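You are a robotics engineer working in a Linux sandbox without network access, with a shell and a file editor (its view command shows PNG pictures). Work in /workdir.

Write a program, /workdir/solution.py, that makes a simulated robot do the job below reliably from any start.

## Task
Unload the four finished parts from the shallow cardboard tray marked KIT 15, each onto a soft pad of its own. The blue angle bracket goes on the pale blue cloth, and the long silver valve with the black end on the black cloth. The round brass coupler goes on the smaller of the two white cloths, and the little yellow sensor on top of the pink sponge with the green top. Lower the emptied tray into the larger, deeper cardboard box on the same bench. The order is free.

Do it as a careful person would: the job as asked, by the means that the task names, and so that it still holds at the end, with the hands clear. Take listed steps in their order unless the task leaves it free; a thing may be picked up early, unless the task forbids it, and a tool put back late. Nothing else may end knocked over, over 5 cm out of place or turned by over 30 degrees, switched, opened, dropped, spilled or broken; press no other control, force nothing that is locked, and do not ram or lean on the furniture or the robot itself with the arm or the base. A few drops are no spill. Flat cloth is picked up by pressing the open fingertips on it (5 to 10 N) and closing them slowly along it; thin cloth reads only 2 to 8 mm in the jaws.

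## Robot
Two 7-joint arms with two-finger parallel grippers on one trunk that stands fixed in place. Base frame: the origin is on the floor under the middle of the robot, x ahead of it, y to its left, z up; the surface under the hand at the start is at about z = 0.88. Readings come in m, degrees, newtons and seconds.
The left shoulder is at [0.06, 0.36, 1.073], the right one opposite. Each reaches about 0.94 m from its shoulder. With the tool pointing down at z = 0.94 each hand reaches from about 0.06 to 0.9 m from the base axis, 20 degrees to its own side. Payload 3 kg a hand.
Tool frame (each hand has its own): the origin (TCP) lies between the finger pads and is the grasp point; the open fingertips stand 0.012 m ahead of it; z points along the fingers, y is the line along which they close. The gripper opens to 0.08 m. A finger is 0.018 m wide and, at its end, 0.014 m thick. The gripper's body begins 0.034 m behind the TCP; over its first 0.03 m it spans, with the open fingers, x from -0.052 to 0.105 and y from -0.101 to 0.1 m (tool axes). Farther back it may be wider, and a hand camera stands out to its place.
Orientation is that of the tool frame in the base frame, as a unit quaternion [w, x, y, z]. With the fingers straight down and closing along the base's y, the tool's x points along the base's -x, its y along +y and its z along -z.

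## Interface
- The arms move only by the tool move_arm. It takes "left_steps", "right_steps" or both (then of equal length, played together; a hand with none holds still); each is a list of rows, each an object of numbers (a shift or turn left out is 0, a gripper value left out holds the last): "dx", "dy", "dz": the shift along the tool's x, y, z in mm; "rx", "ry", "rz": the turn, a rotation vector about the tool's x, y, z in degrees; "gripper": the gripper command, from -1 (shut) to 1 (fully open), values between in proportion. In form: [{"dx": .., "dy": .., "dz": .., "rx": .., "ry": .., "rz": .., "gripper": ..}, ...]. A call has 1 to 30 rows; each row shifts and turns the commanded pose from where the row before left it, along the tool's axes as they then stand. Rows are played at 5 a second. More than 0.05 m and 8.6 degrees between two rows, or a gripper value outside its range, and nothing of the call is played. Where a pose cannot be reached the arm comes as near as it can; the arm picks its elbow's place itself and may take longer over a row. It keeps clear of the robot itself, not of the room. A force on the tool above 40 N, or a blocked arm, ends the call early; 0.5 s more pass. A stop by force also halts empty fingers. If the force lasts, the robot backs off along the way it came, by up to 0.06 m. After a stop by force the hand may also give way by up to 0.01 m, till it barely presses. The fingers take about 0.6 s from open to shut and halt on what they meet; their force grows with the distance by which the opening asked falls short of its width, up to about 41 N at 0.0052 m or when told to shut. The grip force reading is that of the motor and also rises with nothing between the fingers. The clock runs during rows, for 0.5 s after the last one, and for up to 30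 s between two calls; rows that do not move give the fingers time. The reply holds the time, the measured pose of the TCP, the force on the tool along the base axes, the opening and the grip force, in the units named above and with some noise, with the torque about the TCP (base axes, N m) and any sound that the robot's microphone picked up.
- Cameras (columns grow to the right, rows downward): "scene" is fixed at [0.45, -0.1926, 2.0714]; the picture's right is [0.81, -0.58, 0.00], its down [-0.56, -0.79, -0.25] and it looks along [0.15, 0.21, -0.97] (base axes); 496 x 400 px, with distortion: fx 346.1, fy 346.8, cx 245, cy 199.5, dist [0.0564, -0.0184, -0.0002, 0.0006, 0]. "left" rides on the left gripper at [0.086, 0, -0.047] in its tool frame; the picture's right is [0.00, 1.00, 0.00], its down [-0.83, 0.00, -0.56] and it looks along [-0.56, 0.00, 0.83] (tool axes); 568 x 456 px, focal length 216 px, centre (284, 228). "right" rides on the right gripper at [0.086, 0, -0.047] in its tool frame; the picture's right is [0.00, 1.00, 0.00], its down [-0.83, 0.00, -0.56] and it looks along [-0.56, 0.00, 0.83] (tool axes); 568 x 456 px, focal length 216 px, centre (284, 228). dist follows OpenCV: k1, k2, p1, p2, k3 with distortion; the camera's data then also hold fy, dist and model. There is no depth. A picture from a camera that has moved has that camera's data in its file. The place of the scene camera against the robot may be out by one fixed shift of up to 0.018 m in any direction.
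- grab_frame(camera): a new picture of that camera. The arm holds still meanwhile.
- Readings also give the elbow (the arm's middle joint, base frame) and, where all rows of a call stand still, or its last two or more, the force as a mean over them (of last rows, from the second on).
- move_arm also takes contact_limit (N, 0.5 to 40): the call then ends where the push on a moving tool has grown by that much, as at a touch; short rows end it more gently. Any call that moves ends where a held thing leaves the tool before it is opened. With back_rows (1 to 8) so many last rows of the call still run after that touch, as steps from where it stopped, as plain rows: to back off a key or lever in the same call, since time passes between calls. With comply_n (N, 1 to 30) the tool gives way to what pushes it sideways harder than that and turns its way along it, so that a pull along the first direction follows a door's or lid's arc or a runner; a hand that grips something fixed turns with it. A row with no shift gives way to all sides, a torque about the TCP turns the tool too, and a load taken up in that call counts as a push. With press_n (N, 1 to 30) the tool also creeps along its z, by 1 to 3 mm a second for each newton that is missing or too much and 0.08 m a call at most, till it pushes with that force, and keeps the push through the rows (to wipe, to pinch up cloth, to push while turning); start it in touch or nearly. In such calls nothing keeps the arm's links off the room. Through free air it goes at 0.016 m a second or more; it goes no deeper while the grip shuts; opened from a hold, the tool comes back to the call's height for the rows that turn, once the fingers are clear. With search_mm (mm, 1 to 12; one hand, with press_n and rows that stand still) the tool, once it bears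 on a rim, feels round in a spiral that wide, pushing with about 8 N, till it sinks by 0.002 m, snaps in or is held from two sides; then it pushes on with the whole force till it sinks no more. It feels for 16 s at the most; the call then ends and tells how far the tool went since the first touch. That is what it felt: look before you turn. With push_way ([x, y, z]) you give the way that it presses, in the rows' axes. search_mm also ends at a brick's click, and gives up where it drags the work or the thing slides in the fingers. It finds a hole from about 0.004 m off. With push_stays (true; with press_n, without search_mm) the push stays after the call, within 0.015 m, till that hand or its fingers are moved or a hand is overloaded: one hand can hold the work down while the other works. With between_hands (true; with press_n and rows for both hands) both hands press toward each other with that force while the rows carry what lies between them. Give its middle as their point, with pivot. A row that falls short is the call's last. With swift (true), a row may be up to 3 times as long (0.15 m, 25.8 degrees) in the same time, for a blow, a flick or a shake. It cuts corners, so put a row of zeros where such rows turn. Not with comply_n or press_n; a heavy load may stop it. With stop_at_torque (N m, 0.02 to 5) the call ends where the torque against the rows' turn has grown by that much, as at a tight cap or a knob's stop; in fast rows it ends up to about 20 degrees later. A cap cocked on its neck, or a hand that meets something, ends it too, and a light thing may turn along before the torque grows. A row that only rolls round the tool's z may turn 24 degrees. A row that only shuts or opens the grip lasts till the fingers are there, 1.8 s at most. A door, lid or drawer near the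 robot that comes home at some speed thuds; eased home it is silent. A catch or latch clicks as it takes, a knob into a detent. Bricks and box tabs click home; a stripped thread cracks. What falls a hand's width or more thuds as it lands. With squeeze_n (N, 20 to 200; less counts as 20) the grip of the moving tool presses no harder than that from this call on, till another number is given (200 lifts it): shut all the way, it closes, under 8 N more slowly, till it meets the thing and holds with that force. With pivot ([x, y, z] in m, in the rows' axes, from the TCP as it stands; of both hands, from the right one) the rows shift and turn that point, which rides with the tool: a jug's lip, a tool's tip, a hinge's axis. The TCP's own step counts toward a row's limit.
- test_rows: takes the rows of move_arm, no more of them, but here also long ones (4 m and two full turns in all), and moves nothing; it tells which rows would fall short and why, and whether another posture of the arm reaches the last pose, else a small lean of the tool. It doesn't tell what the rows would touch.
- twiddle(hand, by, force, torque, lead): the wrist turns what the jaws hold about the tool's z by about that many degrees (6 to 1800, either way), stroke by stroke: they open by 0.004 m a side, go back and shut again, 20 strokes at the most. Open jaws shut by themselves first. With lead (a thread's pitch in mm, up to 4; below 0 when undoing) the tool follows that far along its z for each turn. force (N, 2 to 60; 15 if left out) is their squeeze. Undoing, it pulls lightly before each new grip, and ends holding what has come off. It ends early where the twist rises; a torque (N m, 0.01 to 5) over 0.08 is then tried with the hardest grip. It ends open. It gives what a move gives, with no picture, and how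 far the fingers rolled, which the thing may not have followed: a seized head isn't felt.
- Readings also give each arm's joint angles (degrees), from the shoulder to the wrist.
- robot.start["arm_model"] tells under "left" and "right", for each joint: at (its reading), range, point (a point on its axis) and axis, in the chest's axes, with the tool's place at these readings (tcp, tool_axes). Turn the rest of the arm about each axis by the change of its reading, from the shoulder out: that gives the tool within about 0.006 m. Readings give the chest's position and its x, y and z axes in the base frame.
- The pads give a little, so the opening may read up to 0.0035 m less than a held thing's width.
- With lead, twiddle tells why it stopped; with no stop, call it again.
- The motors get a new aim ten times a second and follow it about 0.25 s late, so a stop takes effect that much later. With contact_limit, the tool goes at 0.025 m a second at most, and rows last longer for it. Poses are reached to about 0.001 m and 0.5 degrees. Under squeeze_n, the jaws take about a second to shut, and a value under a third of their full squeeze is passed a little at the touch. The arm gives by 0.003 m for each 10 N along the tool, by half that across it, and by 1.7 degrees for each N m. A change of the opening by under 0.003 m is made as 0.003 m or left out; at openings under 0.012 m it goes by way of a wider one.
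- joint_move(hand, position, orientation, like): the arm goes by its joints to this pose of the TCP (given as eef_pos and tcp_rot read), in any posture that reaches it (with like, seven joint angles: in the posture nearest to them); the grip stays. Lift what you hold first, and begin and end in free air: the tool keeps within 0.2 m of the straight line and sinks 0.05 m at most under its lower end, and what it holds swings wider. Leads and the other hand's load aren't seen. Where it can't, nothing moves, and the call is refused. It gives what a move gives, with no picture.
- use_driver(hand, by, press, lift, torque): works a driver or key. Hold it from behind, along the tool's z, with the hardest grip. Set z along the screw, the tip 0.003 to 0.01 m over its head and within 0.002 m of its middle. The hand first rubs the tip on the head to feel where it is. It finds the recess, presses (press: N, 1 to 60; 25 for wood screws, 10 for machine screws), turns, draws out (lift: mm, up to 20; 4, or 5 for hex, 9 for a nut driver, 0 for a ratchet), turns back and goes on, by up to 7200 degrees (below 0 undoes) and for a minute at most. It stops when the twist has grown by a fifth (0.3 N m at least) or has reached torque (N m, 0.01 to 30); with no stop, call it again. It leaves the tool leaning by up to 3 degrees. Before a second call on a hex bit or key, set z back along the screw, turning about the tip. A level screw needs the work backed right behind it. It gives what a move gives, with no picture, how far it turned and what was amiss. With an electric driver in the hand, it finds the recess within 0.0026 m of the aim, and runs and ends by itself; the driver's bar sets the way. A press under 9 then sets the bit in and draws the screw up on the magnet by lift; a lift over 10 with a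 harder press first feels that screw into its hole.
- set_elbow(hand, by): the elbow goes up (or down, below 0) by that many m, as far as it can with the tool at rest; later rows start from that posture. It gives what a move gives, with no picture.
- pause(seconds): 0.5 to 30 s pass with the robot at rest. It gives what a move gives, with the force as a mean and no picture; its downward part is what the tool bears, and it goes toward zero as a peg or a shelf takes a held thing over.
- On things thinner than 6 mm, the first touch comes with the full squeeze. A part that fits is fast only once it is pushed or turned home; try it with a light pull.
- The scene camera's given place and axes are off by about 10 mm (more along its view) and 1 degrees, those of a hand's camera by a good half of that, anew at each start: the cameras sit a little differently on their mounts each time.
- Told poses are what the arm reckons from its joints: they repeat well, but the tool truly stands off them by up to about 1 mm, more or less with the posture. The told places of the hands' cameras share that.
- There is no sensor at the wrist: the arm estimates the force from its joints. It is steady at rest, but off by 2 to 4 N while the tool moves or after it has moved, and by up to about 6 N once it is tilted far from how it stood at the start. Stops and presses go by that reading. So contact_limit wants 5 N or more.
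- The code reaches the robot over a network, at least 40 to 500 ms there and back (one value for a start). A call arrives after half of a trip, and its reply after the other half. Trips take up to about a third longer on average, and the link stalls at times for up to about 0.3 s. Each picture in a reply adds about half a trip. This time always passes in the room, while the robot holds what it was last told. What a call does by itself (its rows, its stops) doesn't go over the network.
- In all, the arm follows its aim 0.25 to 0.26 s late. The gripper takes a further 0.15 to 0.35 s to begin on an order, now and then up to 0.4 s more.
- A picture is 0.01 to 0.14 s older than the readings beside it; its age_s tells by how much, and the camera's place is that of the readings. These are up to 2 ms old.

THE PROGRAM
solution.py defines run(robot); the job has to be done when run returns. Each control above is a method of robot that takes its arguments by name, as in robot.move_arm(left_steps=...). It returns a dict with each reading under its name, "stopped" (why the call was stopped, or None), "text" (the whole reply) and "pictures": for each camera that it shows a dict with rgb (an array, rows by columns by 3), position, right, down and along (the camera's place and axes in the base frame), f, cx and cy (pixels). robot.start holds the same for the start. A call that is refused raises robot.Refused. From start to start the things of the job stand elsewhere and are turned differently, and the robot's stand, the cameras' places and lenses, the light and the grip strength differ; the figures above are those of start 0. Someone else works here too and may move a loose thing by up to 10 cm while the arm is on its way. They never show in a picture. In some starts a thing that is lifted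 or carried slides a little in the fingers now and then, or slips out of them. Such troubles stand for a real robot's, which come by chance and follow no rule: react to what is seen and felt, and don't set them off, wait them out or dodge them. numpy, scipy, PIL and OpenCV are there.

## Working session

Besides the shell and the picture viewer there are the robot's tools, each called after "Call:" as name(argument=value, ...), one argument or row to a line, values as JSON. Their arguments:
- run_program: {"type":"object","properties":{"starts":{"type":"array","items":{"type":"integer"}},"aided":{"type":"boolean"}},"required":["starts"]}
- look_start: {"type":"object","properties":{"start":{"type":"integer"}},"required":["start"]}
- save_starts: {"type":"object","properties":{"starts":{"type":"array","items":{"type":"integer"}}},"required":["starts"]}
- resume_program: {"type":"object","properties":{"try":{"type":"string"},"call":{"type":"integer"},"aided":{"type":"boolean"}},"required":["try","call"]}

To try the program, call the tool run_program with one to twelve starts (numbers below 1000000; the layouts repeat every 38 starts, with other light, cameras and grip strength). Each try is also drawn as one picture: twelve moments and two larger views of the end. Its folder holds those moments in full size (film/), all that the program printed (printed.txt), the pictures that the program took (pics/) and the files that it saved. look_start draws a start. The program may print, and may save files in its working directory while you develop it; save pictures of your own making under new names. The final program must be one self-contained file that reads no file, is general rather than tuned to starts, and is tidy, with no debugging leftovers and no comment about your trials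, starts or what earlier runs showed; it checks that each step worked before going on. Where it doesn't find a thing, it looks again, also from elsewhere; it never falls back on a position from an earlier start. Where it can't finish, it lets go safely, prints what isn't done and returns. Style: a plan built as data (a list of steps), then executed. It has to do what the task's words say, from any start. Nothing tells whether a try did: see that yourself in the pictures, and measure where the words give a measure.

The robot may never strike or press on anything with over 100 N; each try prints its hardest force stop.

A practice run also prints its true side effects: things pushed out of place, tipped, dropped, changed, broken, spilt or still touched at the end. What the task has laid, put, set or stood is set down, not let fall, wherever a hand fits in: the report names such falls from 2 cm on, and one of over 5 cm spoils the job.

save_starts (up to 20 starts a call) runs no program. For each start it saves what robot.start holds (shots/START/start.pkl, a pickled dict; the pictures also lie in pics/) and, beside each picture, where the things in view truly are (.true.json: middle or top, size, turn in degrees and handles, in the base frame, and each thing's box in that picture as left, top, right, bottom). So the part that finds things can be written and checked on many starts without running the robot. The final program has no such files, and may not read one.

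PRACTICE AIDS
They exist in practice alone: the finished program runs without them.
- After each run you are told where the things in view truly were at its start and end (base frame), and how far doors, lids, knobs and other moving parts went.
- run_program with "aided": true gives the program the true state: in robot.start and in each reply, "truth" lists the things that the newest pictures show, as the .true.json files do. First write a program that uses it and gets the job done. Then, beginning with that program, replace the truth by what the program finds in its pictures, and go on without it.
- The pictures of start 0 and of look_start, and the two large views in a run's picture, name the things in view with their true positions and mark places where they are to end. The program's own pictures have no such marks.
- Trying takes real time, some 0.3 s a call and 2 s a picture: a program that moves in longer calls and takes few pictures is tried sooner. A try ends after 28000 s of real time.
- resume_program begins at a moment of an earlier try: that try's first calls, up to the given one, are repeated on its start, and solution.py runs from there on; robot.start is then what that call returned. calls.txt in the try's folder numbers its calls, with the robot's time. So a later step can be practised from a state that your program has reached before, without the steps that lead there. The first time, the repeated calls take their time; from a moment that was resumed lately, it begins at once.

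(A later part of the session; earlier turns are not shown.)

```bash
cd /workdir; cat dev/p5.py dev/p6.py
```

```text
# ----------------------------------------------------------------------------------- what lies where

PARTS = ('bracket', 'valve', 'coupler', 'sensor')
# Each of these is looked for after the ones before it, which hide it or look like it.
SEARCH_ORDER = ('box', 'tray', 'blue cloth', 'black cloth', 'large white cloth', 'small white cloth', 'sponge') + PARTS
# Goals that are no things: any bare place within good reach, and the place that a thing was taken from.
ASIDE, BACK = 'bench', 'place it came from'
LOOK_ALIKES = {'tray': ('box',), 'box': ('tray',), 'small white cloth': ('large white cloth',)}
# How well an outline has to match, and how much of it has to show, to tell that a thing is still in its place,
# that it is in a new place, and that there is no need to try other places.
STILL_THERE, ELSEWHERE, CERTAIN = Sighting(None, 0.36, 0.2), Sighting(None, 0.47, 0.35), Sighting(None, 0.64, 0.2)


def reaches_for(name):
    """How far, in pixels, the passes of a fit search for a thing's edges."""
    return (9, 5, 3) if name in PARTS else (14, 9, 5, 3)


class Bench:
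    """The poses of the things, as last seen.

    A thing that has gone from there is doubtful until it is seen again, and fresh from then till the next move.
    One that slipped out of the fingers is fallen until it has been set down; it may lean on something."""

    def __init__(self):
        self.things, self.doubtful, self.fresh, self.fallen = {}, set(), set(), set()

    def knows(self, name):
        return name in self.things and name not in self.doubtful

    def without(self, *names):
        return {name: pose for name, pose in self.things.items() if name not in names}

    def blocks(self, name):
        """What may hide the named thing."""
        return [(pose, block) for other, pose in self.without(name, *self.doubtful).items()
                if 'cloth' not in other for block in SHAPES[other].blocks]

    def middle(self, name):
        return apply(self.things[name], SHAPES[name].middle[None])[0]

    def covers(self, name, point, border=0):
        """Whether the point lies over the named thing, at least the border in from its edges."""
        if name not in self.things:
            return False
        return (np.abs(apply(np.linalg.inv(self.things[name]), point[None])[0]) < SHAPES[name].high - border)[:2].all()

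    def settled(self, name, pose):
        """The pose brought to rest on what lies under it."""
        shape, floor = SHAPES[name], BENCH
        middle = apply(pose, shape.middle[None])[0]
        for support in ('box', 'tray', 'sponge') if name in PARTS else ('box',) if name == 'tray' else ():
            if self.covers(support, middle):
                floor = self.things[support][2, 3] + (SHAPES[support].high[2] if support == 'sponge' else SHEET)
        rest = nearest_rest(shape, pose)
        spin = pose[:3, :3] @ rest.T
        yaw = np.arctan2(spin[1, 0] - spin[0, 1], spin[0, 0] + spin[1, 1])
        return shape.lying(turn(Z, yaw) @ rest, *middle[:2], floor)

    def leans(self, name):
        distance, angle = gap(self.things[name], self.settled(name, self.things[name]))
        return distance > 0.02 or angle > 0.15

    def is_tipped(self, name):
        return name == 'sensor' and self.things[name][2, 2] < 0.9

    def whereabouts(self, name):
        """Where a thing was last seen or, a part not seen yet, where the tray is. None if that is not known."""
        anchor = 'tray' if name in PARTS and name not in self.things else name
        return self.middle(anchor) if anchor in self.things else None

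    def candidates(self, name, views, near):
        """First guesses for a thing from the pictures, near a point or else anywhere, in each way it can lie."""
        shape, spots = SHAPES[name], bench_spots(self.things['mixer'], 0.03)
        area = np.c_[spots.min(0), spots.max(0)][:2] if near is None else near[:2, None] + (-0.26, 0.26)
        taken = [(self.things[other], SHAPES[other]) for other in ('mixer', *LOOK_ALIKES.get(name, ()))
                 if self.knows(other) and not (name in self.things and self.covers(other, self.middle(name)))]
        return [self.settled(name, pose) for rest in shape.rests for pose in guesses(views, shape, rest, area, BENCH, 3, taken)]

    def is_possible(self, name, pose):
        """Whether a pose is on the bench and, for a part, not within another part."""
        middle = apply(pose, SHAPES[name].middle[None])
        rivals = [other for other in PARTS if name in PARTS and other != name and self.knows(other)]
        return is_bare({other: self.things[other] for other in ('mixer', *rivals)}, middle, 0.003)[0]

    def sightings(self, name, views, near):
        """Fits of a thing in new places, each with a handicap that favours plain ways to lie."""
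        shape, others, guessed = SHAPES[name], self.blocks(name), self.candidates(name, views, near)
        leaning = [leaning_guess(views, shape, near) for _ in range(5 * (name in self.fallen and len(views) > 1))]
        for guess in guessed + [self.settled(name, pose) for pose in leaning]:
            yield fit(views, shape, guess, others, reaches_for(name)), 0.06 * (guess[2, 2] < 0.9)
        for guess in leaning:
            yield fit(views, shape, guess, others, freedoms=IN_SPACE), 0.14

    def locate(self, name, views, near=None):
        """Find a thing in the views, around its whereabouts or a given point. Tells whether it was seen."""
        near = self.whereabouts(name) if near is None else near
        bar = ELSEWHERE.match + (0 if name in PARTS else 0.24 if name in self.fallen else 0.1)
        options, certain = [], False
        if name in self.things:
            sighting = fit(views, SHAPES[name], self.things[name], self.blocks(name), reaches_for(name))
            stayed = gap(self.things[name], sighting.pose)[0] < 0.012 and self.knows(name)
            if sighting.seen > STILL_THERE.seen and sighting.match > (STILL_THERE.match if stayed else bar):
                options, certain = [(sighting.match + 0.1 * stayed, sighting.pose)], stayed and sighting.match > CERTAIN.match
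        if not certain:
            options += [(sighting.match - handicap, sighting.pose) for sighting, handicap in self.sightings(name, views, near)
                        if sighting.seen > ELSEWHERE.seen and sighting.match > bar and self.is_possible(name, sighting.pose)]
        if options:
            self.things[name] = max(options, key=lambda option: option[0])[1]
            self.doubtful.discard(name)
            self.fresh.add(name)
        return bool(options)

    def update(self, view, wanted=(), held=None):
        """Bring up to date the things that the view shows well, and the wanted ones if it shows them at all."""
        eye = view.pose()[:3, 3]
        for name in SEARCH_ORDER:
            if name in self.things and name != held and name not in self.fallen & self.doubtful:
                offset = eye - self.middle(name)
                if name in wanted or np.linalg.norm(offset) < 0.3 + SHAPES[name].radius and unit(offset)[2] > 0.6:
                    seen = judge([view], SHAPES[name], self.things[name], self.blocks(name)).seen
                    if seen > (STILL_THERE.seen + 0.05 if name in wanted else 0.6) and not self.locate(name, [view]):
                        self.doubtful.add(name)

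    def holds(self, step):
        """Whether the step's thing is known to lie on, or in, its goal."""
        if not all(map(self.knows, step)) or self.leans(step.thing) or self.is_tipped(step.thing):
            return False
        border = 0.085 if step.thing == 'tray' else 0.3 * SHAPES[step.goal].high[:2].min()
        return self.covers(step.goal, self.middle(step.thing), border)

    def landings(self, hold, goal):
        """Poses in which a held thing may be set down at a goal, and their costs."""
        if goal == 'box':
            return landings_in_box(hold, self.things[goal])
        if goal in SHAPES:
            return landings_on_pad(hold, goal, self.things[goal])
        poses, costs = landings_aside(hold, self.things)
        return (np.r_[[hold.origin], poses], np.r_[0, costs + 5]) if goal == BACK else (poses, costs)

    def cargo(self):
        return [name for name in PARTS if name in self.things and self.covers('tray', self.middle(name))]


# ----------------------------------------------------------------------------------------- the job

Step = namedtuple('Step', 'thing goal')
PLAN = [
    Step('bracket', 'blue cloth'),
    Step('valve', 'black cloth'),
    Step('coupler', 'small white cloth'),
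    Step('sensor', 'sponge'),
    Step('tray', 'box'),
]
ATTEMPTS, ROUNDS, DETOURS, SLIDES = 5, 4, 6, 4
# Costs of a transfer: worth pulling the tray nearer for, worth dragging the part for; of a stop to grip it anew.
AWKWARD, HARD, DETOUR = 5.5, 8, 20
# Forces (N): of a light press, of a touch, of something in the way, and of something in the way of a sliding tray.
PRESS, TOUCH, BUMP, DRAG = 4, 6, 9, 20

# A thing's way to a goal: the grip and the hold with which it is carried.
Transfer = namedtuple('Transfer', 'cost grip hold goal')


class Job:
    """Carries out the steps of the plan, checking each move by sight and by feel."""

    def __init__(self, robot):
        self.robot, self.bench = robot, Bench()
        self.arms = [Arm(robot, side) for side in ('left', 'right')]
        self.parking, self.eyes, self.missed_grips = {}, {}, []
        self.detours, self.slides = Counter(), Counter()

    # Moving about

    def other(self, arm):
        return self.arms[arm is self.arms[0]]

    def parked(self, arm):
        if arm not in self.parking:
            self.parking[arm] = parking_place(arm, Room({'mixer': self.bench.things['mixer']}))
        return self.parking[arm].above if self.parking[arm] else arm.joints

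    def room(self, arm, *ignored):
        """What an arm has to keep clear of while the other one is parked."""
        other = self.other(arm)
        return Room(self.bench.without(arm.hold and arm.hold.name, *ignored), other.bulk(self.parked(other)))

    def travel(self, arm, posture):
        """Move to a posture. If there is a way round, a part is not carried over what it could be lost in."""
        if np.abs(posture - arm.joints).max() > np.radians(3):
            other, held = self.other(arm), arm.hold and arm.hold.name
            room = Room(self.bench.without(held), other.bulk(other.joints))
            shunned = [(SHAPES[name], self.bench.things[name]) for name in ('box', 'mixer') if held in PARTS]
            way = route(arm, room, posture, shunned) or route(arm, room, posture)
            if not way:
                raise Trouble(f'the {arm.side} arm has no clear way')
            for joints in way:
                arm.swing(joints)

    def park(self, arm):
        self.travel(arm, self.parked(arm))

    def approach(self, stance):
        self.park(self.other(stance.arm))
        self.travel(stance.arm, stance.above)

    def effort(self, stance):
        """The cost of a stance, with that of first parking the other arm."""
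        other = stance and self.other(stance.arm)
        return cost_of(stance) + 0.5 * bool(other and np.abs(other.joints - self.parked(other)).max() > 0.1)

    # Looking

    def survey(self):
        """Look all round by rolling the wrists alone, as the room is not known yet; calibrate on what is seen."""
        views = [View(self.robot.start['pictures'][arm.side], arm.camera, arm.opening) for arm in self.arms]
        for angles in ((-100, 200, -100), (-50, 100, -50)):
            for count, angle in enumerate(angles, 1):
                rows = [{'rz': angle / 10}] * 10
                reply = self.robot.move_arm(left_steps=rows, right_steps=rows)
                for arm in self.arms:
                    arm.read(reply)
                    views += [arm.look()] if count < len(angles) else []
            for arm in self.arms:
                own = [view for view in views if view.camera is arm.camera]
                arm.camera.balance(own)
                align_on_pads(arm.camera, own)
            self.calibrate(views)
            mixer, evidence = guess_mixer(views)
            if evidence > 8:
                break
        else:
            raise Trouble('the ink mixer, which tells where the bench stands, is not in sight')
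        self.bench.things['mixer'] = mixer
        for names in (SEARCH_ORDER[:5], SEARCH_ORDER):
            for name in names:
                self.bench.locate(name, views)
            self.calibrate(views)
        self.bench.things['mixer'] = fit(views, SHAPES['mixer'], mixer, freedoms=np.eye(6)[:2]).pose
        for name in SEARCH_ORDER:
            if not self.bench.knows(name) and name != 'large white cloth':
                self.find(name, views)

    def calibrate(self, views):
        things = {name: self.bench.things[name] for name in SEARCH_ORDER[:5] if self.bench.knows(name)}
        calibrate([arm.camera for arm in self.arms], views, things, self.bench.blocks)
        self.bench.things.update(things)

    def look(self, arm, *wanted):
        view = arm.look()
        if arm.hold:
            self.check_seat(arm, view)
            view.blank_out(SHAPES[arm.hold.name], self.bench.things[arm.hold.name])
        self.bench.update(view, wanted, arm.hold and arm.hold.name)
        return view

    def look_at(self, point, height, eyes=(), facing=Z):
        """Take a picture of a point from above, away from the given places; a hand that holds something does so itself."""
        arms = [arm for arm in self.arms if arm.hold] or self.arms
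        stance = min((viewpoint(arm, self.room(arm), point, height, eyes, facing) for arm in arms), key=self.effort)
        if not stance:
            return None
        self.approach(stance)
        if not stance.arm.hold and stance.arm.opening < FULL_OPENING - 0.005:
            stance.arm.set_fingers(FULL_OPENING)
        return self.look(stance.arm)

    def find(self, name, earlier=()):
        """Look for a thing where it was last seen, then at the nearest stretches of bench not seen yet.

        It takes two views to tell how a fallen thing lies."""
        bench, views, eyes = self.bench, [], self.eyes.setdefault(name, [])
        least = 2 if name in bench.fallen else 1
        spots = bench_spots(bench.things['mixer'], 0.05) + 0.02 * Z
        last = bench.whereabouts(name)
        centre, targets = (BETWEEN_ARMS, []) if last is None else (last, [last * (1, 1, 0) + (BENCH + 0.05) * Z] * 2)
        open_spots = spots[np.linalg.norm(spots - centre, axis=1).argsort()]
        open_spots = open_spots[is_bare({'mixer': bench.things['mixer']}, open_spots, 0.02)]
        for _ in range(12):
            for view in [*earlier, *views]:
                open_spots = open_spots[~self.shows(view, open_spots)] if len(open_spots) else open_spots
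            if not targets and not len(open_spots):
                break
            target, open_spots = (targets.pop(), open_spots) if targets else (open_spots[0], open_spots[1:])
            view = self.look_at(target, 0.17 + SHAPES[name].radius * 0.8, eyes[-4:])
            if view:
                views.append(view)
                eyes.append(view.pose()[:3, 3])
                if len(views) >= least and (bench.locate(name, views, target)
                                            or len(views) > least and bench.locate(name, views[-least:], target)):
                    return
        raise Trouble(f'the {name} was not found')

    def shows(self, view, points):
        """Which of the points the view shows well."""
        eye = view.pose()[:3, 3]
        in_picture = cv2.erode(view.unobstructed(), np.ones((31, 31)), borderValue=0)
        return ((sample(in_picture, view.project(points).clip(-9, 2000)) > 0.5) & (unit(eye - points)[:, 2] > 0.7)
                & ~Room(self.bench.without(*PARTS, 'sponge', *self.bench.doubtful)).hides(eye, points))

    def make_sure_of(self, *names):
        for name in names:
            if not self.bench.knows(name):
                self.find(name)

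    def find_top(self):
        """See how the sensor lies, which its outline leaves open, by looking for the lamp on each of its long faces."""
        pose, unseen = self.bench.things['sensor'], []
        rolls = [shifted(SHAPES['sensor'], pose, np.r_[0, 0, 0, k * np.pi / 2 * pose[:3, 0]]) @ pose for k in range(4)]
        for roll in rolls[:1] + sorted(rolls[1:], key=lambda roll: -roll[2, 2]):
            view = self.look_at(apply(roll, LAMP + 0.004 * Z)[0], 0.11, facing=roll[:3, 2])
            if view and lamp_contrast(view, roll) > 0.2:
                break
            unseen += [] if view else [roll]
        else:
            roll = (unseen or rolls)[0]
        leans = self.bench.leans('sensor')
        self.bench.things['sensor'] = roll if leans else self.bench.settled('sensor', roll)

    def check_seat(self, arm, view):
        """See how the held thing sits now: it may have slid down or turned between the pads."""
        shape, pose, closing = SHAPES[arm.hold.name], arm.pose @ arm.hold.inside, arm.pose[:3, 1]
        slid = fit([view], shape, pose, (), (12, 8, 5, 3), np.array([[*Z, 0, 0, 0], [0, 0, 0, *closing]]))
        if slid.match > max(judge([view], shape, pose).match + 0.25, ELSEWHERE.match):
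            pose = slid.pose
            arm.hold = arm.hold._replace(inside=np.linalg.inv(arm.pose) @ pose)
        self.bench.things[arm.hold.name] = pose

    # Choosing

    def best_transfer(self, name, goal):
        """The grip with which a thing is most easily both taken up and set down: at its goal or, failing that, aside."""
        options = [(grip.cost + self.bad_luck(grip), grip, hold) for arm in self.arms
                   for grip, hold in grips(arm, self.room(arm), name, self.bench.things[name])]
        places, best = {goal: 0, ASIDE: DETOUR} if self.detours[name] < DETOURS else {goal: 0}, None
        for place, (cost, grip, hold) in product(places, sorted(options, key=lambda option: option[0])):
            cost += places[place]
            if cost < cost_of(best):
                room, landings = self.room(grip.arm, name), self.bench.landings(hold, place)
                landing = set_down(grip.arm, room, hold, landings, cost_of(best) - cost)
                best = min(best, Transfer(cost + cost_of(landing), grip, hold, place), key=cost_of)
        return best

    def bad_luck(self, grip):
        """A cost for trying a grip again that has failed."""
        return 1.5 * sum(np.abs(grip.pose - pose)[:3, 3].max() < 0.015 and gap(grip.pose, pose)[1] < 0.15 for pose in self.missed_grips)

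    def cost_after(self, slide, step):
        """What a step's transfer would cost after a slide."""
        before = self.bench.things
        self.bench.things = before | {name: moved(before[name], slide.shift) for name in slide.names}
        cost, self.bench.things = cost_of(self.best_transfer(*step)), before
        return cost

    # Handling

    def take_hold(self, grip, hold):
        """Go to a grip, look once more, come down around the thing and close the fingers on it."""
        arm, name, handling = grip.arm, hold.name, HANDLING[hold.name]
        self.approach(grip)
        arm.set_fingers(hold.opening)
        self.look(arm, name)
        if not self.bench.knows(name):
            self.missed_grips.append(grip.pose)
            raise Trouble(f'the {name} is no longer where it was')
        pose = self.bench.things[name]
        if name == 'coupler' and pose[2, 2] * hold.origin[2, 2] > 0.9:
            pose = frame(hold.origin[:3, :3], pose[:3, 3])
        target = pose @ np.linalg.inv(hold.inside)
        distance, angle = gap(target, grip.pose)
        hand = hand_spheres(hold.opening) - (0, 0, 0, 0.001)
        if (distance > 0.02 or angle > 0.3 or self.room(arm, name).tool_clearance(target, jaw_spheres(hold.opening)) < -0.002
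                or not best_stance(arm, self.room(arm), target, [0], hand, handling.rise)):
            raise Trouble(f'the {name} lies differently now')
        arm.line(raised(target, 0.05))
        if arm.line(target, contact_limit=BUMP):
            arm.set_fingers(0, squeeze_n=handling.squeeze)
            arm.hold = hold._replace(inside=np.linalg.inv(arm.pose) @ pose, origin=pose)
            if self.has_hold(arm) and arm.opening < hold.width + 0.004:
                return arm
        arm.hold = hold
        self.release(arm)
        self.bench.doubtful.add(name)
        self.missed_grips.append(target)
        raise Trouble(f'the grip on the {name} failed')

    def has_hold(self, arm):
        return arm.opening > max(arm.hold.width - 0.009, 0.0004)

    def release(self, arm):
        """Open the fingers and draw the hand straight up."""
        hold, arm.hold = arm.hold, None
        arm.set_fingers(hold.opening)
        arm.line(raised(arm.pose, np.clip(BENCH + 0.16 - arm.pose[2, 3], 0, HANDLING[hold.name].rise)))

    def lose(self, arm):
        """Give up a hold, and note where the thing is to be looked for."""
        name = arm.hold.name
        self.bench.things[name] = self.bench.settled(name, arm.pose @ arm.hold.inside)
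        self.bench.doubtful.add(name)
        self.release(arm)

    def check_hold(self, arm):
        """If the held thing has slipped out, give up this attempt."""
        if arm.stopped:
            arm.read(self.robot.pause(seconds=0.7))
        if not self.has_hold(arm):
            name = arm.hold.name
            self.bench.fallen.add(name)
            self.lose(arm)
            raise Trouble(f'the {name} slipped out of the fingers')

    def lower(self, arm, target):
        """Lower the held thing till it rests. Tells whether it came to rest where it should."""
        handling = HANDLING[arm.hold.name]
        arm.line(raised(target, handling.rise - 0.012))
        if not arm.stopped and arm.line(raised(target, 0.014), contact_limit=BUMP):
            for _ in range(2):
                arm.line(raised(target, -handling.overshoot), speed=0.012, contact_limit=TOUCH)
                if arm.pose[2, 3] < target[2, 3] + 0.005 or not self.has_hold(arm):
                    break
        touched, height = arm.stopped, arm.pose[2, 3] - target[2, 3]
        self.check_hold(arm)
        return height < 0.014 and bool(touched or not handling.overshoot)

    def try_landing(self, arm, goal):
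        """Carry the held thing to its goal, see that the goal is still there, and lower it. Tells whether it rests."""
        name, watched = arm.hold.name, [goal] if goal in SHAPES else []
        self.make_sure_of(*watched)
        hold, before = arm.hold, dict(self.bench.things)
        stance = set_down(arm, self.room(arm), hold, self.bench.landings(hold, goal))
        if not stance:
            raise Trouble(f'the {name} cannot be set down as it is held')
        self.travel(arm, lookout(arm, self.room(arm), stance))
        self.look(arm, *watched)
        if arm.hold is not hold or not all(map(self.bench.knows, watched)):
            return False
        target = stance.pose
        for other in watched:
            target = self.bench.things[other] @ np.linalg.inv(before[other]) @ target
        if gap(target, stance.pose)[0] > 0.008 or gap(target, stance.pose)[1] > 0.1:
            return False
        self.travel(arm, stance.above)
        if self.lower(arm, target):
            return True
        arm.line(raised(arm.pose, max(arm.tool_at(stance.above)[2, 3] - arm.pose[2, 3], 0)))
        self.bench.doubtful.update(watched)
        return False

    def put_down(self, arm, goal):
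        name = arm.hold.name
        for _ in range(ATTEMPTS):
            try:
                if self.try_landing(arm, goal):
                    self.bench.things[name] = self.bench.settled(name, arm.pose @ arm.hold.inside)
                    self.bench.fallen.discard(name)
                    self.release(arm)
                    return
            except Trouble:
                if arm.hold:
                    self.check_hold(arm)
                raise
        raise Trouble(f'the {name} could not be set down')

    def let_go(self):
        """Put back whatever a hand still holds; if there is no way to, lower it onto what lies below."""
        for arm in self.arms:
            try:
                if arm.hold:
                    self.put_down(arm, BACK)
            except Trouble as trouble:
                print(trouble)
            if arm.hold:
                arm.line(raised(arm.pose, BENCH - arm.pose[2, 3]), contact_limit=TOUCH)
                self.lose(arm)

    def drag(self, slide):
        """Slide a part with the shut fingertips pressed on its top. Tells the shift."""
        arm, press = slide.stance.arm, slide.stance.pose
        self.approach(slide.stance)
        arm.set_fingers(0)
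        arm.line(raised(press, 0.025))
        arm.line(raised(press, -0.018), speed=0.02, contact_limit=TOUCH)
        start = arm.pose
        if arm.stopped and start[2, 3] < press[2, 3] + 0.003:
            arm.line(moved(start, slide.shift), speed=0.02, press_n=PRESS)
        shift = (arm.pose - start)[:3, 3]
        arm.line(raised(arm.pose, PART.rise))
        return shift

    def pull(self, slide):
        """Slide the tray by one of its walls. Tells the shift."""
        arm = self.take_hold(slide.stance, slide.hold)
        start = arm.pose
        arm.line(moved(start, slide.shift), contact_limit=DRAG)
        shift = (arm.pose - start)[:3, 3]
        self.release(arm)
        return shift

    def ease(self, step, cost):
        """Slide the step's thing, or the tray with it, if that makes its transfer cheaper. Tells whether it did."""
        things, cargo, slides = self.bench.things, self.bench.cargo(), []
        if step.thing in ('tray', *cargo):
            slides.append(min((best_pull(arm, things, cargo) for arm in self.arms), key=cost_of))
        if step.thing in PARTS and cost > HARD and not self.bench.covers('sponge', self.bench.middle(step.thing)):
            press = min((best_press(arm, things, step.thing) for arm in self.arms), key=cost_of)
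            slides += drags(press, things, step.thing) if press else []
        slide = min((slide._replace(cost=self.cost_after(slide, step)) for slide in slides if slide), key=cost_of, default=None)
        if not slide or not (slide.cost < cost - 1 or cost == np.inf) or self.slides[step.thing] == SLIDES:
            return False
        self.slides[step.thing] += 1
        shift = self.pull(slide) if slide.hold else self.drag(slide)
        for name in slide.names:
            self.bench.things[name] = self.bench.settled(name, moved(self.bench.things[name], shift))
        self.bench.doubtful.add(slide.names[0])
        self.find(slide.names[0])
        return True

    def move(self, step):
        """Carry a thing to its goal or, where no arm can do that well in one go, make it easier first."""
        transfer = self.best_transfer(*step)
        if cost_of(transfer) > AWKWARD and self.ease(step, cost_of(transfer)):
            return
        if not transfer:
            self.bench.doubtful.add(step.thing)
            raise Trouble(f'there is no way to carry the {step.thing} to the {step.goal}')
        arm = self.take_hold(transfer.grip, transfer.hold)
        self.bench.fresh.clear()
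        arm.line(raised(arm.pose, HANDLING[step.thing].rise))
        self.check_hold(arm)
        self.put_down(arm, transfer.goal)
        if transfer.goal == ASIDE:
            self.detours[step.thing] += 1
        self.look(arm, step.thing)

    def carry_out(self, step):
        """Do a step, unless it is done. A thing that fell onto its goal is taken up and set down properly."""
        upset = False
        for attempt in range(ATTEMPTS + 1):
            try:
                self.let_go()
                self.make_sure_of(*step)
                upset |= step.thing in self.bench.fallen or self.bench.is_tipped(step.thing)
                if upset and step.thing == 'sensor':
                    self.find_top()
                done = self.bench.holds(step) and (step.thing not in self.bench.fallen or attempt > 2)
                if done or attempt == ATTEMPTS or step.thing == 'tray' and self.bench.cargo():
                    return
                self.move(step)
            except Trouble as trouble:
                print(trouble)

    def inspect(self, step):
        """Look at a finished step once more from above, unless it has been seen since the last move."""
        if self.bench.holds(step) and not self.bench.fresh.issuperset(step):
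            view = self.look_at(self.bench.middle(step.goal) + 0.04 * Z, 0.13 + SHAPES[step.goal].radius * 0.8)
            if view:
                self.bench.update(view, step)

    def withdraw(self):
        self.let_go()
        for arm in self.arms:
            self.park(arm)


def run(robot):
    job = Job(robot)
    try:
        job.survey()
        for _ in range(ROUNDS):
            for step in PLAN:
                job.carry_out(step)
            for step in reversed(PLAN):
                job.inspect(step)
            if all(map(job.bench.holds, PLAN)):
                break
    except Trouble as trouble:
        print(trouble)
    if 'mixer' in job.bench.things:
        try:
            job.withdraw()
        except Trouble as trouble:
            print(trouble)
    for step in PLAN:
        print(f'{"done" if job.bench.holds(step) else "NOT done"}: {step.thing} to the {step.goal}')
```

```bash
cd /workdir; cat dev/p3.py; cat dev/zlog.py dev/data.py dev/state.py dev/t16.py dev/sheet.py dev/build.sh; cat runs/020_start21/printed.txt | head -30
```

```text
# -------------------------------------------------------------------------------------------- arms

DOWN = np.diag([-1.0, 1.0, -1.0])
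FULL_OPENING, WRIST, REACH = 0.08, 0.207, 0.81
SWIVELS = np.radians([0, -30, 30])
HAND_HULL = np.array([(0, -0.06, -0.06), (0, 0.06, -0.06), (0.06, 0, -0.06), (0, 0, -0.02)])


class Trouble(Exception):
    """A step did not go as intended."""


def hand_spheres(opening):
    """Spheres (x, y, z, radius) that cover a hand, in its tool frame."""
    rows = []
    for sign, x in product((-1, 1), (-0.008, 0, 0.008)):
        rows += [(x, sign * (opening / 2 + y), 0.011, 0.001) for y in (0.002, 0.006, 0.01)]
        for z in np.linspace(0.011, -0.034, 10):
            rows.append((x, sign * (opening / 2 + np.interp(z, (-0.026, -0.006), (0.025, 0.0135))), z, 0.001))
    rows += [(x, y, -0.046, 0.012) for x in (-0.009, 0.009) for y in np.linspace(-0.09, 0.09, 16)]
    rows += [(0, y, z, 0.031) for y in np.linspace(-0.075, 0.075, 5) for z in (-0.07, -0.095)]
    rows += [(-0.036, y, z, 0.018) for y in (-0.008, 0.008) for z in (-0.062, -0.08)]
    rows += [(0.087, 0, -0.058, 0.024), (0.052, 0, -0.072, 0.014)]
    rows += [(x, y, -0.13, 0.03) for x in (-0.012, 0.012) for y in (-0.06, 0.06)]
    return np.array(rows)


def jaw_spheres(opening):
    """Spheres that fill the gap between the fingertips."""
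    return np.array([(x, y, 0.009, 0.002) for x in (-0.007, 0.007) for y in np.linspace(-0.5, 0.5, 14) * opening])


class Arm:
    """One arm: its kinematics, its latest readings and its basic moves."""

    def __init__(self, robot, side):
        self.robot, self.side, self.camera = robot, side, Camera()
        self.outward, self.hold = (1 if side == 'left' else -1), None
        model = robot.start['arm_model'][side]
        chest = frame(np.array(robot.start['chest axes']).T, robot.start['chest position'])
        self.points = apply(chest, np.array(model['point']))
        self.axes = unit(np.array(model['axis']) @ chest[:3, :3].T)
        self.zero = np.radians(model['at'])
        self.low, self.high = np.radians(model['range']).T
        self.tool = chest @ frame(Rotation.from_matrix(np.array(model['tool_axes']).T).as_matrix(), model['tcp'])
        self.shoulder, bend, elbow, wrist = self.points[[1, 2, 3, 5]]
        across = -self.outward * self.axes[5]
        spheres = ([(1, self.shoulder + k * (bend - self.shoulder), 0.07) for k in (0, 0.35, 0.7)]
                   + [(2, elbow + k * self.axes[3], 0.072) for k in (-0.06, 0, 0.06)]
                   + [(4, elbow + k * (wrist - elbow), 0.06) for k in (0.15, 0.3, 0.45)]
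                   + [(4, elbow + k * (wrist - elbow) + 0.075 * across, 0.05) for k in (0.55, 0.7, 0.85, 1)]
                   + [(5, wrist + k * across, 0.055) for k in (0.025, -0.022)]
                   + [(5, self.tool[:3, 3] - k * self.tool[:3, 2], 0.048) for k in (0.125, 0.165, 0.205, 0.245)])
        self.owners, self.centres, self.radii = map(np.array, zip(*spheres))
        self.read(robot.start)

    def read(self, reply):
        w, x, y, z = reply[f'{self.side}_tcp_rot']
        self.pose = frame(Rotation.from_quat([x, y, z, w]).as_matrix(), reply[f'{self.side}_eef_pos'])
        self.joints = np.radians(reply[f'{self.side}_joint angles'])
        self.opening = reply[f'{self.side}_opening']
        self.stopped = reply['stopped']

    def links(self, joints):
        pose, poses = np.eye(4), []
        for k, (axis, point) in enumerate(zip(self.axes, self.points)):
            rotation = turn(axis, joints[..., k] - self.zero[k])
            pose = pose @ frame(rotation, point - rotation @ point)
            poses.append(pose)
        return np.stack(poses, -3)

    def tool_at(self, joints):
        return self.links(joints)[..., 6, :, :] @ self.tool

    def bulk(self, joints):
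        """The centres of the spheres that cover the arm, then points within the hand."""
        links = self.links(joints)
        owners = links[..., self.owners, :, :]
        centres = np.einsum('...ij,...j->...i', owners[..., :3, :3], self.centres) + owners[..., :3, 3]
        return np.concatenate([centres, apply(links[..., 6, :, :] @ self.tool, HAND_HULL)], -2)

    def first_guess(self, goals, swivels):
        """Elbow-up postures that face the goals, with the third joint at the given swivels."""
        joints = np.tile(np.radians([0, 20, 0, 90, 0, 75, 0]), (len(goals), 1))
        offset = goals[:, :3, 3] - self.shoulder
        joints[:, 0] = np.arctan2(offset[:, 1], offset[:, 0]) * self.axes[0, 2] - 0.6 * swivels
        joints[:, 2] = swivels
        left = np.linalg.inv(self.tool_at(joints)) @ goals
        roll = np.arctan2(left[:, 1, 0] - left[:, 0, 1], left[:, 0, 0] + left[:, 1, 1])
        joints[:, 6] = roll * np.sign(self.axes[6] @ self.tool[:3, 2])
        return joints

    def solve(self, goals, joints, steps=14):
        """Postures for the goals, with the third joint kept as given; also which of them are usable."""
        joints, free = joints.copy(), [0, 1, 3, 4, 5, 6]
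        middle = (self.low[6] + self.high[6]) / 2
        for _ in range(steps):
            links = self.links(joints)
            tool = links[:, 6] @ self.tool
            axes = np.einsum('nkij,kj->nki', links[..., :3, :3], self.axes)
            points = np.einsum('nkij,kj->nki', links[..., :3, :3], self.points) + links[..., :3, 3]
            jacobian = np.concatenate([np.cross(axes, tool[:, None, :3, 3] - points), 0.3 * axes], -1)[:, free]
            miss = np.c_[goals[:, :3, 3] - tool[:, :3, 3], 0.15 * np.cross(tool[:, :3, :3], goals[:, :3, :3], axis=1).sum(2)]
            step = np.linalg.solve(jacobian @ jacobian.transpose(0, 2, 1) + 5e-5 * np.eye(6), jacobian @ miss[..., None])[..., 0]
            joints[:, free] += step / np.maximum(1, np.abs(step).max(1, keepdims=True) / 0.5)
        joints[:, 6] = (joints[:, 6] - middle + np.pi) % (2 * np.pi) + middle - np.pi
        inside = np.minimum(joints - self.low, self.high - joints).min(1) > np.radians(4)
        return joints, inside & (np.linalg.norm(miss, axis=1) < 0.001) & (joints[:, 3] > np.radians(37))

    def strain(self, joints):
        """A cost for postures that are nearly stretched, near a joint's stop or swivelled."""
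        degrees = np.degrees(joints)
        room = np.degrees(np.minimum(joints - self.low, self.high - joints)).min(1)
        return (shortfall(degrees[:, 3] - 32, 25) + shortfall(room, 20) + shortfall(np.abs(degrees[:, 5]), 25)
                + 0.3 * (degrees[:, 2] / 30) ** 2)

    def rows_through(self, poses):
        """Rows that lead from the present pose through the given ones."""
        steps = np.linalg.inv(np.r_[self.pose[None], poses[:-1]]) @ poses
        values = np.c_[1000 * steps[:, :3, 3], np.degrees(Rotation.from_matrix(steps[:, :3, :3]).as_rotvec())]
        return [dict(zip(('dx', 'dy', 'dz', 'rx', 'ry', 'rz'), row)) for row in values.tolist()]

    def play(self, rows, **options):
        for first in range(0, len(rows), 30):
            try:
                self.read(self.robot.move_arm(**{f'{self.side}_steps': rows[first:first + 30]}, **options))
            except self.robot.Refused as refusal:
                raise Trouble(f'a move of the {self.side} arm was refused: {refusal}') from refusal
            if self.stopped:
                break

    def line(self, goal, speed=0.08, **options):
        """Move straight to the goal. Tells whether the move ran to its end."""
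        distance, angle = gap(self.pose, goal)
        shares = np.linspace(0, 1, int(max(distance / (speed / 5), np.degrees(angle) / 5)) + 2)[1:, None]
        spin = Rotation.from_matrix(goal[:3, :3] @ self.pose[:3, :3].T).as_rotvec()
        poses = frame(Rotation.from_rotvec(shares * spin).as_matrix() @ self.pose[:3, :3],
                      self.pose[:3, 3] + shares * (goal - self.pose)[:3, 3])
        self.play(self.rows_through(poses), **options)
        return not self.stopped and gap(self.pose, goal)[0] < 0.008

    def swing(self, joints):
        """Move by the joints to a posture; if that is refused, lead the tool along the same way."""
        goal = self.tool_at(joints)
        x, y, z, w = Rotation.from_matrix(goal[:3, :3]).as_quat().tolist()
        try:
            self.read(self.robot.joint_move(hand=self.side, position=goal[:3, 3].tolist(), orientation=[w, x, y, z],
                                            like=np.degrees(joints).tolist()))
        except self.robot.Refused:
            way = np.linspace(self.joints, joints, int(np.degrees(np.abs(joints - self.joints).sum()) / 2.5) + 2)
            self.play(self.rows_through(self.tool_at(way[1:])))
        if self.stopped or gap(self.pose, goal)[0] > 0.01:
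            raise Trouble(f'the {self.side} arm did not arrive: {self.stopped}')

    def set_fingers(self, opening, **options):
        self.play([{'gripper': float(np.clip(2 * opening / FULL_OPENING - 1, -1, 1))}], **options)

    def look(self):
        return View(self.robot.grab_frame(camera=self.side)['pictures'][self.side], self.camera, self.opening)


# ---- dev logging (not part of the final program)
import pickle as _pickle, time as _time, traceback as _tb, builtins as _b, sys as _sys
_run, _init, _jobs, _notes, _said = run, Job.__init__, [], [], []
def _new(self, robot): _init(self, robot); _jobs.append(self)
Job.__init__ = _new
def print(*a):
    t = ' '.join(map(str, a)); _notes.append(t)
    if _said.count(t) < 2: _b.print(t)
    _said.append(t)
def _snap():
    j = _jobs[-1]; f = _sys._getframe(2); where = []
    while f: where.append(f.f_code.co_name); f = f.f_back
    s = dict(things=dict(j.bench.things), doubtful=set(j.bench.doubtful), holds=[a.hold and tuple(a.hold) for a in j.arms],
             cams=[(a.camera.offset.copy(), a.camera.grey.copy()) for a in j.arms], notes=list(_notes), cpu=_time.process_time(),
             where=where[:where.index('run')][::-1])
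    _notes.clear(); return s
class _Logged:
    def __init__(s, robot):
        s._r = robot; s.start = robot.start; s.Refused = robot.Refused; s.log = [('start', {}, dict(robot.start))]
    def __getattr__(s, name):
        f = getattr(s._r, name)
        def call(**k):
            snap = _snap(); r = f(**k); s.log.append((name, k, dict(r, snap=snap)))
            return r
        return call
def run(robot):
    L = _Logged(robot); t = _time.process_time()
    try: _run(L)
    except Exception: _tb.print_exc(file=_sys.stdout)
    finally:
        _b.print('cpu', round(_time.process_time() - t, 1)); L.log[0][2]['end'] = (lambda: _snap())(); _pickle.dump(L.log, open('log.pkl', 'wb'))
"""dataset: calibrated views with the truth at their time"""
import sys,os; sys.path.insert(0,'/workdir/dev')
from t3 import *
class Replay:
    class Refused(Exception): pass
    def __init__(s,L): s.L=L; s.start=L[0][2]; s.i=0
    def __getattr__(s,name):
        def call(**k):
            s.i+=1; n,_,r=s.L[s.i]
            if n!=name: raise StopIteration(f'{s.i} {n} {name}')
            return r
        return call
def dataset(run):
    """[(call, view, rgb, truth poses, raw truth by name)]; cameras calibrated against the truth"""
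    L=U.runlog('/workdir/runs/'+run); cams={h:Camera() for h in('left','right')}; op={}; D=[]; T={}; raw={}
    base=U.log_truth(L[:8]); T=dict(base)
    for i,(n,k,r) in enumerate(L):
        for h in cams: op[h]=r.get(h+'_opening',op.get(h))
        if not r.get('pictures'): continue
        ts=r.get('truth',[]); now=U.true_things(ts)
        for t in ts:
            if t['name'] in U.NAMES: raw[U.NAMES[t['name']]]=t
            if t['name']=='test square' and 'mixer' in base:
                p=U.true_things([t,dict(name='mixer hood',pivot=apply(base['mixer'],np.array([[.12,0,0]]))[0],centre=base['mixer'][:3,3])]); p.pop('mixer'); now.update(p)
        T={**T,**now}
        for h in cams:
            if h in r['pictures']: D.append((i,View(r['pictures'][h],cams[h],op[h]),r['pictures'][h]['rgb'],dict(T),dict(raw),set(now)))
    f=f'/workdir/tmp/cal_{run}.pkl'
    if os.path.exists(f):
        for c,(o,g) in zip(cams.values(),pickle.load(open(f,'rb'))): c.offset,c.grey=o,g
    else:
        V=[d[1] for d in D if d[0]<8]
        for c in cams.values():
            vs=[v for v in V if v.camera is c]; c.balance(vs); align_on_pads(c,vs)
        th={n:p for n,p in base.items() if n in SEARCH_ORDER[:5]}
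        blocks=lambda name:[(p,b) for n,p in base.items() if n!=name and 'cloth' not in n for b in SHAPES[n].blocks]
        calibrate(list(cams.values()),V,{},None); calibrate(list(cams.values()),V,th,blocks)
        pickle.dump([(c.offset,c.grey) for c in cams.values()],open(f,'wb'))
    return D
def zoom(v,rgb,name,pose,size=420,gain=1.4,lines=True,marks=None):
    P=v.project(apply(pose,SHAPES[name].corners)); c=(P.min(0)+P.max(0))/2; r=min(np.ptp(P,axis=0).max()*.62+6,330); k=size/2/r
    M=np.array([[k,0,size/2-k*c[0]],[0,k,size/2-k*c[1]]]); im=cv2.warpAffine(np.clip(rgb[...,::-1]*gain,0,255).astype(np.uint8),M,(size,size),flags=cv2.INTER_CUBIC)
    class W:
        pose=staticmethod(v.pose); project=staticmethod(lambda X:(v.project(X)-c)*k+size/2)
    if lines:
        for so in SHAPES[name].solids: draw(im,W,apply(pose,so.corners))
    if marks is not None:
        for p,t,f in zip(W.project(marks.points),(marks.targets-c)*k+size/2,marks.found):
            cv2.circle(im,tuple(np.int32(p)),2,(0,255,0) if f else (0,0,255),-1)
            if f: cv2.line(im,tuple(np.int32(p)),tuple(np.int32(t)),(255,255,0),1)
    return im
def sheet(ims,n=4,f='/workdir/tmp/a.png'):
    ims=list(ims)
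    while len(ims)%n: ims.append(ims[0]*0)
    cv2.imwrite(f,np.vstack([np.hstack(ims[i:i+n]) for i in range(0,len(ims),n)]))
"""job_at(run, call): the Job as it was just before that call"""
import sys; sys.path.insert(0,'/workdir/dev')
from t7 import *
def job_at(run,call):
    L=U.runlog('/workdir/runs/'+run); r=R(); r.start=L[0][2]; job=Job(r); s=L[call][2]['snap'] if call<len(L) else L[0][2]['end']
    last=[x for _,_,x in L[:call] if 'left_eef_pos' in x][-1]
    job.bench.things=dict(s['things']); job.bench.doubtful=set(s['doubtful'])
    for a,h,(o,g) in zip(job.arms,s['holds'],s['cams']):
        a.read(last); a.hold=h and Hold(*h); a.camera.offset,a.camera.grey=o,g
    job.L=L; return job
"""leaning search on resumed drop runs"""
import sys; sys.path.insert(0,'/workdir/dev')
from state import *
from data import zoom, sheet
def views_at(run,calls):
    L=U.runlog('/workdir/runs/'+run); job=job_at(run,calls[0]); V=[]
    for c in calls:
        h=L[c][1]['camera']; last=[x for _,_,x in L[:c] if 'left_eef_pos' in x][-1]
        V.append((View(L[c][2]['pictures'][h],job.arms[h=='right'].camera,last[h+'_opening']),L[c][2]['pictures'][h]['rgb']))
    return job,V,{U.NAMES.get(t['name']):t for c in calls for t in L[c][2].get('truth',[])}
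if __name__=='__main__':
  ims=[]
  for run in('013_start0','014_start0'):
    job,V,T=views_at(run,(7,9,11)); n='tray'; sh=SHAPES[n]; b=job.bench; print(run,T[n])
    for idx in([0],[1],[2],[0,1],[0,1,2]):
        vs=[V[i][0] for i in idx]; t=time.process_time(); G=leaning_guesses(vs,sh,b.middle(n),4); t=time.process_time()-t
        S=[fit(vs,sh,g,b.blocks(n),(9,5,3),IN_SPACE) for g in G]
        print(idx,'%.1fs'%t,*['| m%.2f s%.2f e%.0f tilt%.0f'%(s.match,s.seen,1000*np.linalg.norm(apply(s.pose,sh.middle[None])[0]-T[n]['centre']),np.degrees(np.arccos(s.pose[2,2]))) for s in S])
        s=max(S,key=lambda s:s.match); ims.append(zoom(*V[idx[-1]],n,s.pose,330,1.2))
    b2=Bench(); b2.things=dict(b.things); b2.doubtful=set(b.doubtful)
  sheet(ims,5)
"""python dev/sheet.py RUN i j k ... : contact sheet of pictures by call number"""
import sys; sys.path.insert(0,'/workdir/dev')
import util as U, numpy as np, cv2
L=U.runlog('/workdir/runs/'+sys.argv[1]); ims=[]
for i in map(int,sys.argv[2:]):
    p=list(L[i][2]['pictures'].values())[-1]; im=np.clip(p['rgb'][...,::-1]*1.25,0,255).astype(np.uint8).copy(); cv2.putText(im,str(i),(5,20),0,.7,(0,255,255),2); ims.append(im[:400])
while len(ims)%3: ims.append(ims[0]*0)
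cv2.imwrite('/workdir/tmp/a.png',np.vstack([np.hstack(ims[i:i+3]) for i in range(0,len(ims),3)]))
#!/bin/sh
# dev/build.sh [final]
cd /workdir; if [ "$1" = final ]; then cat dev/p[0-9].py > solution.py; else cat dev/p[0-9].py dev/zlog.py > solution.py; fi
the small white cloth was not found
NOT done: bracket to the blue cloth
NOT done: valve to the black cloth
NOT done: coupler to the small white cloth
NOT done: sensor to the sponge
NOT done: tray to the box
cpu 18.1
```

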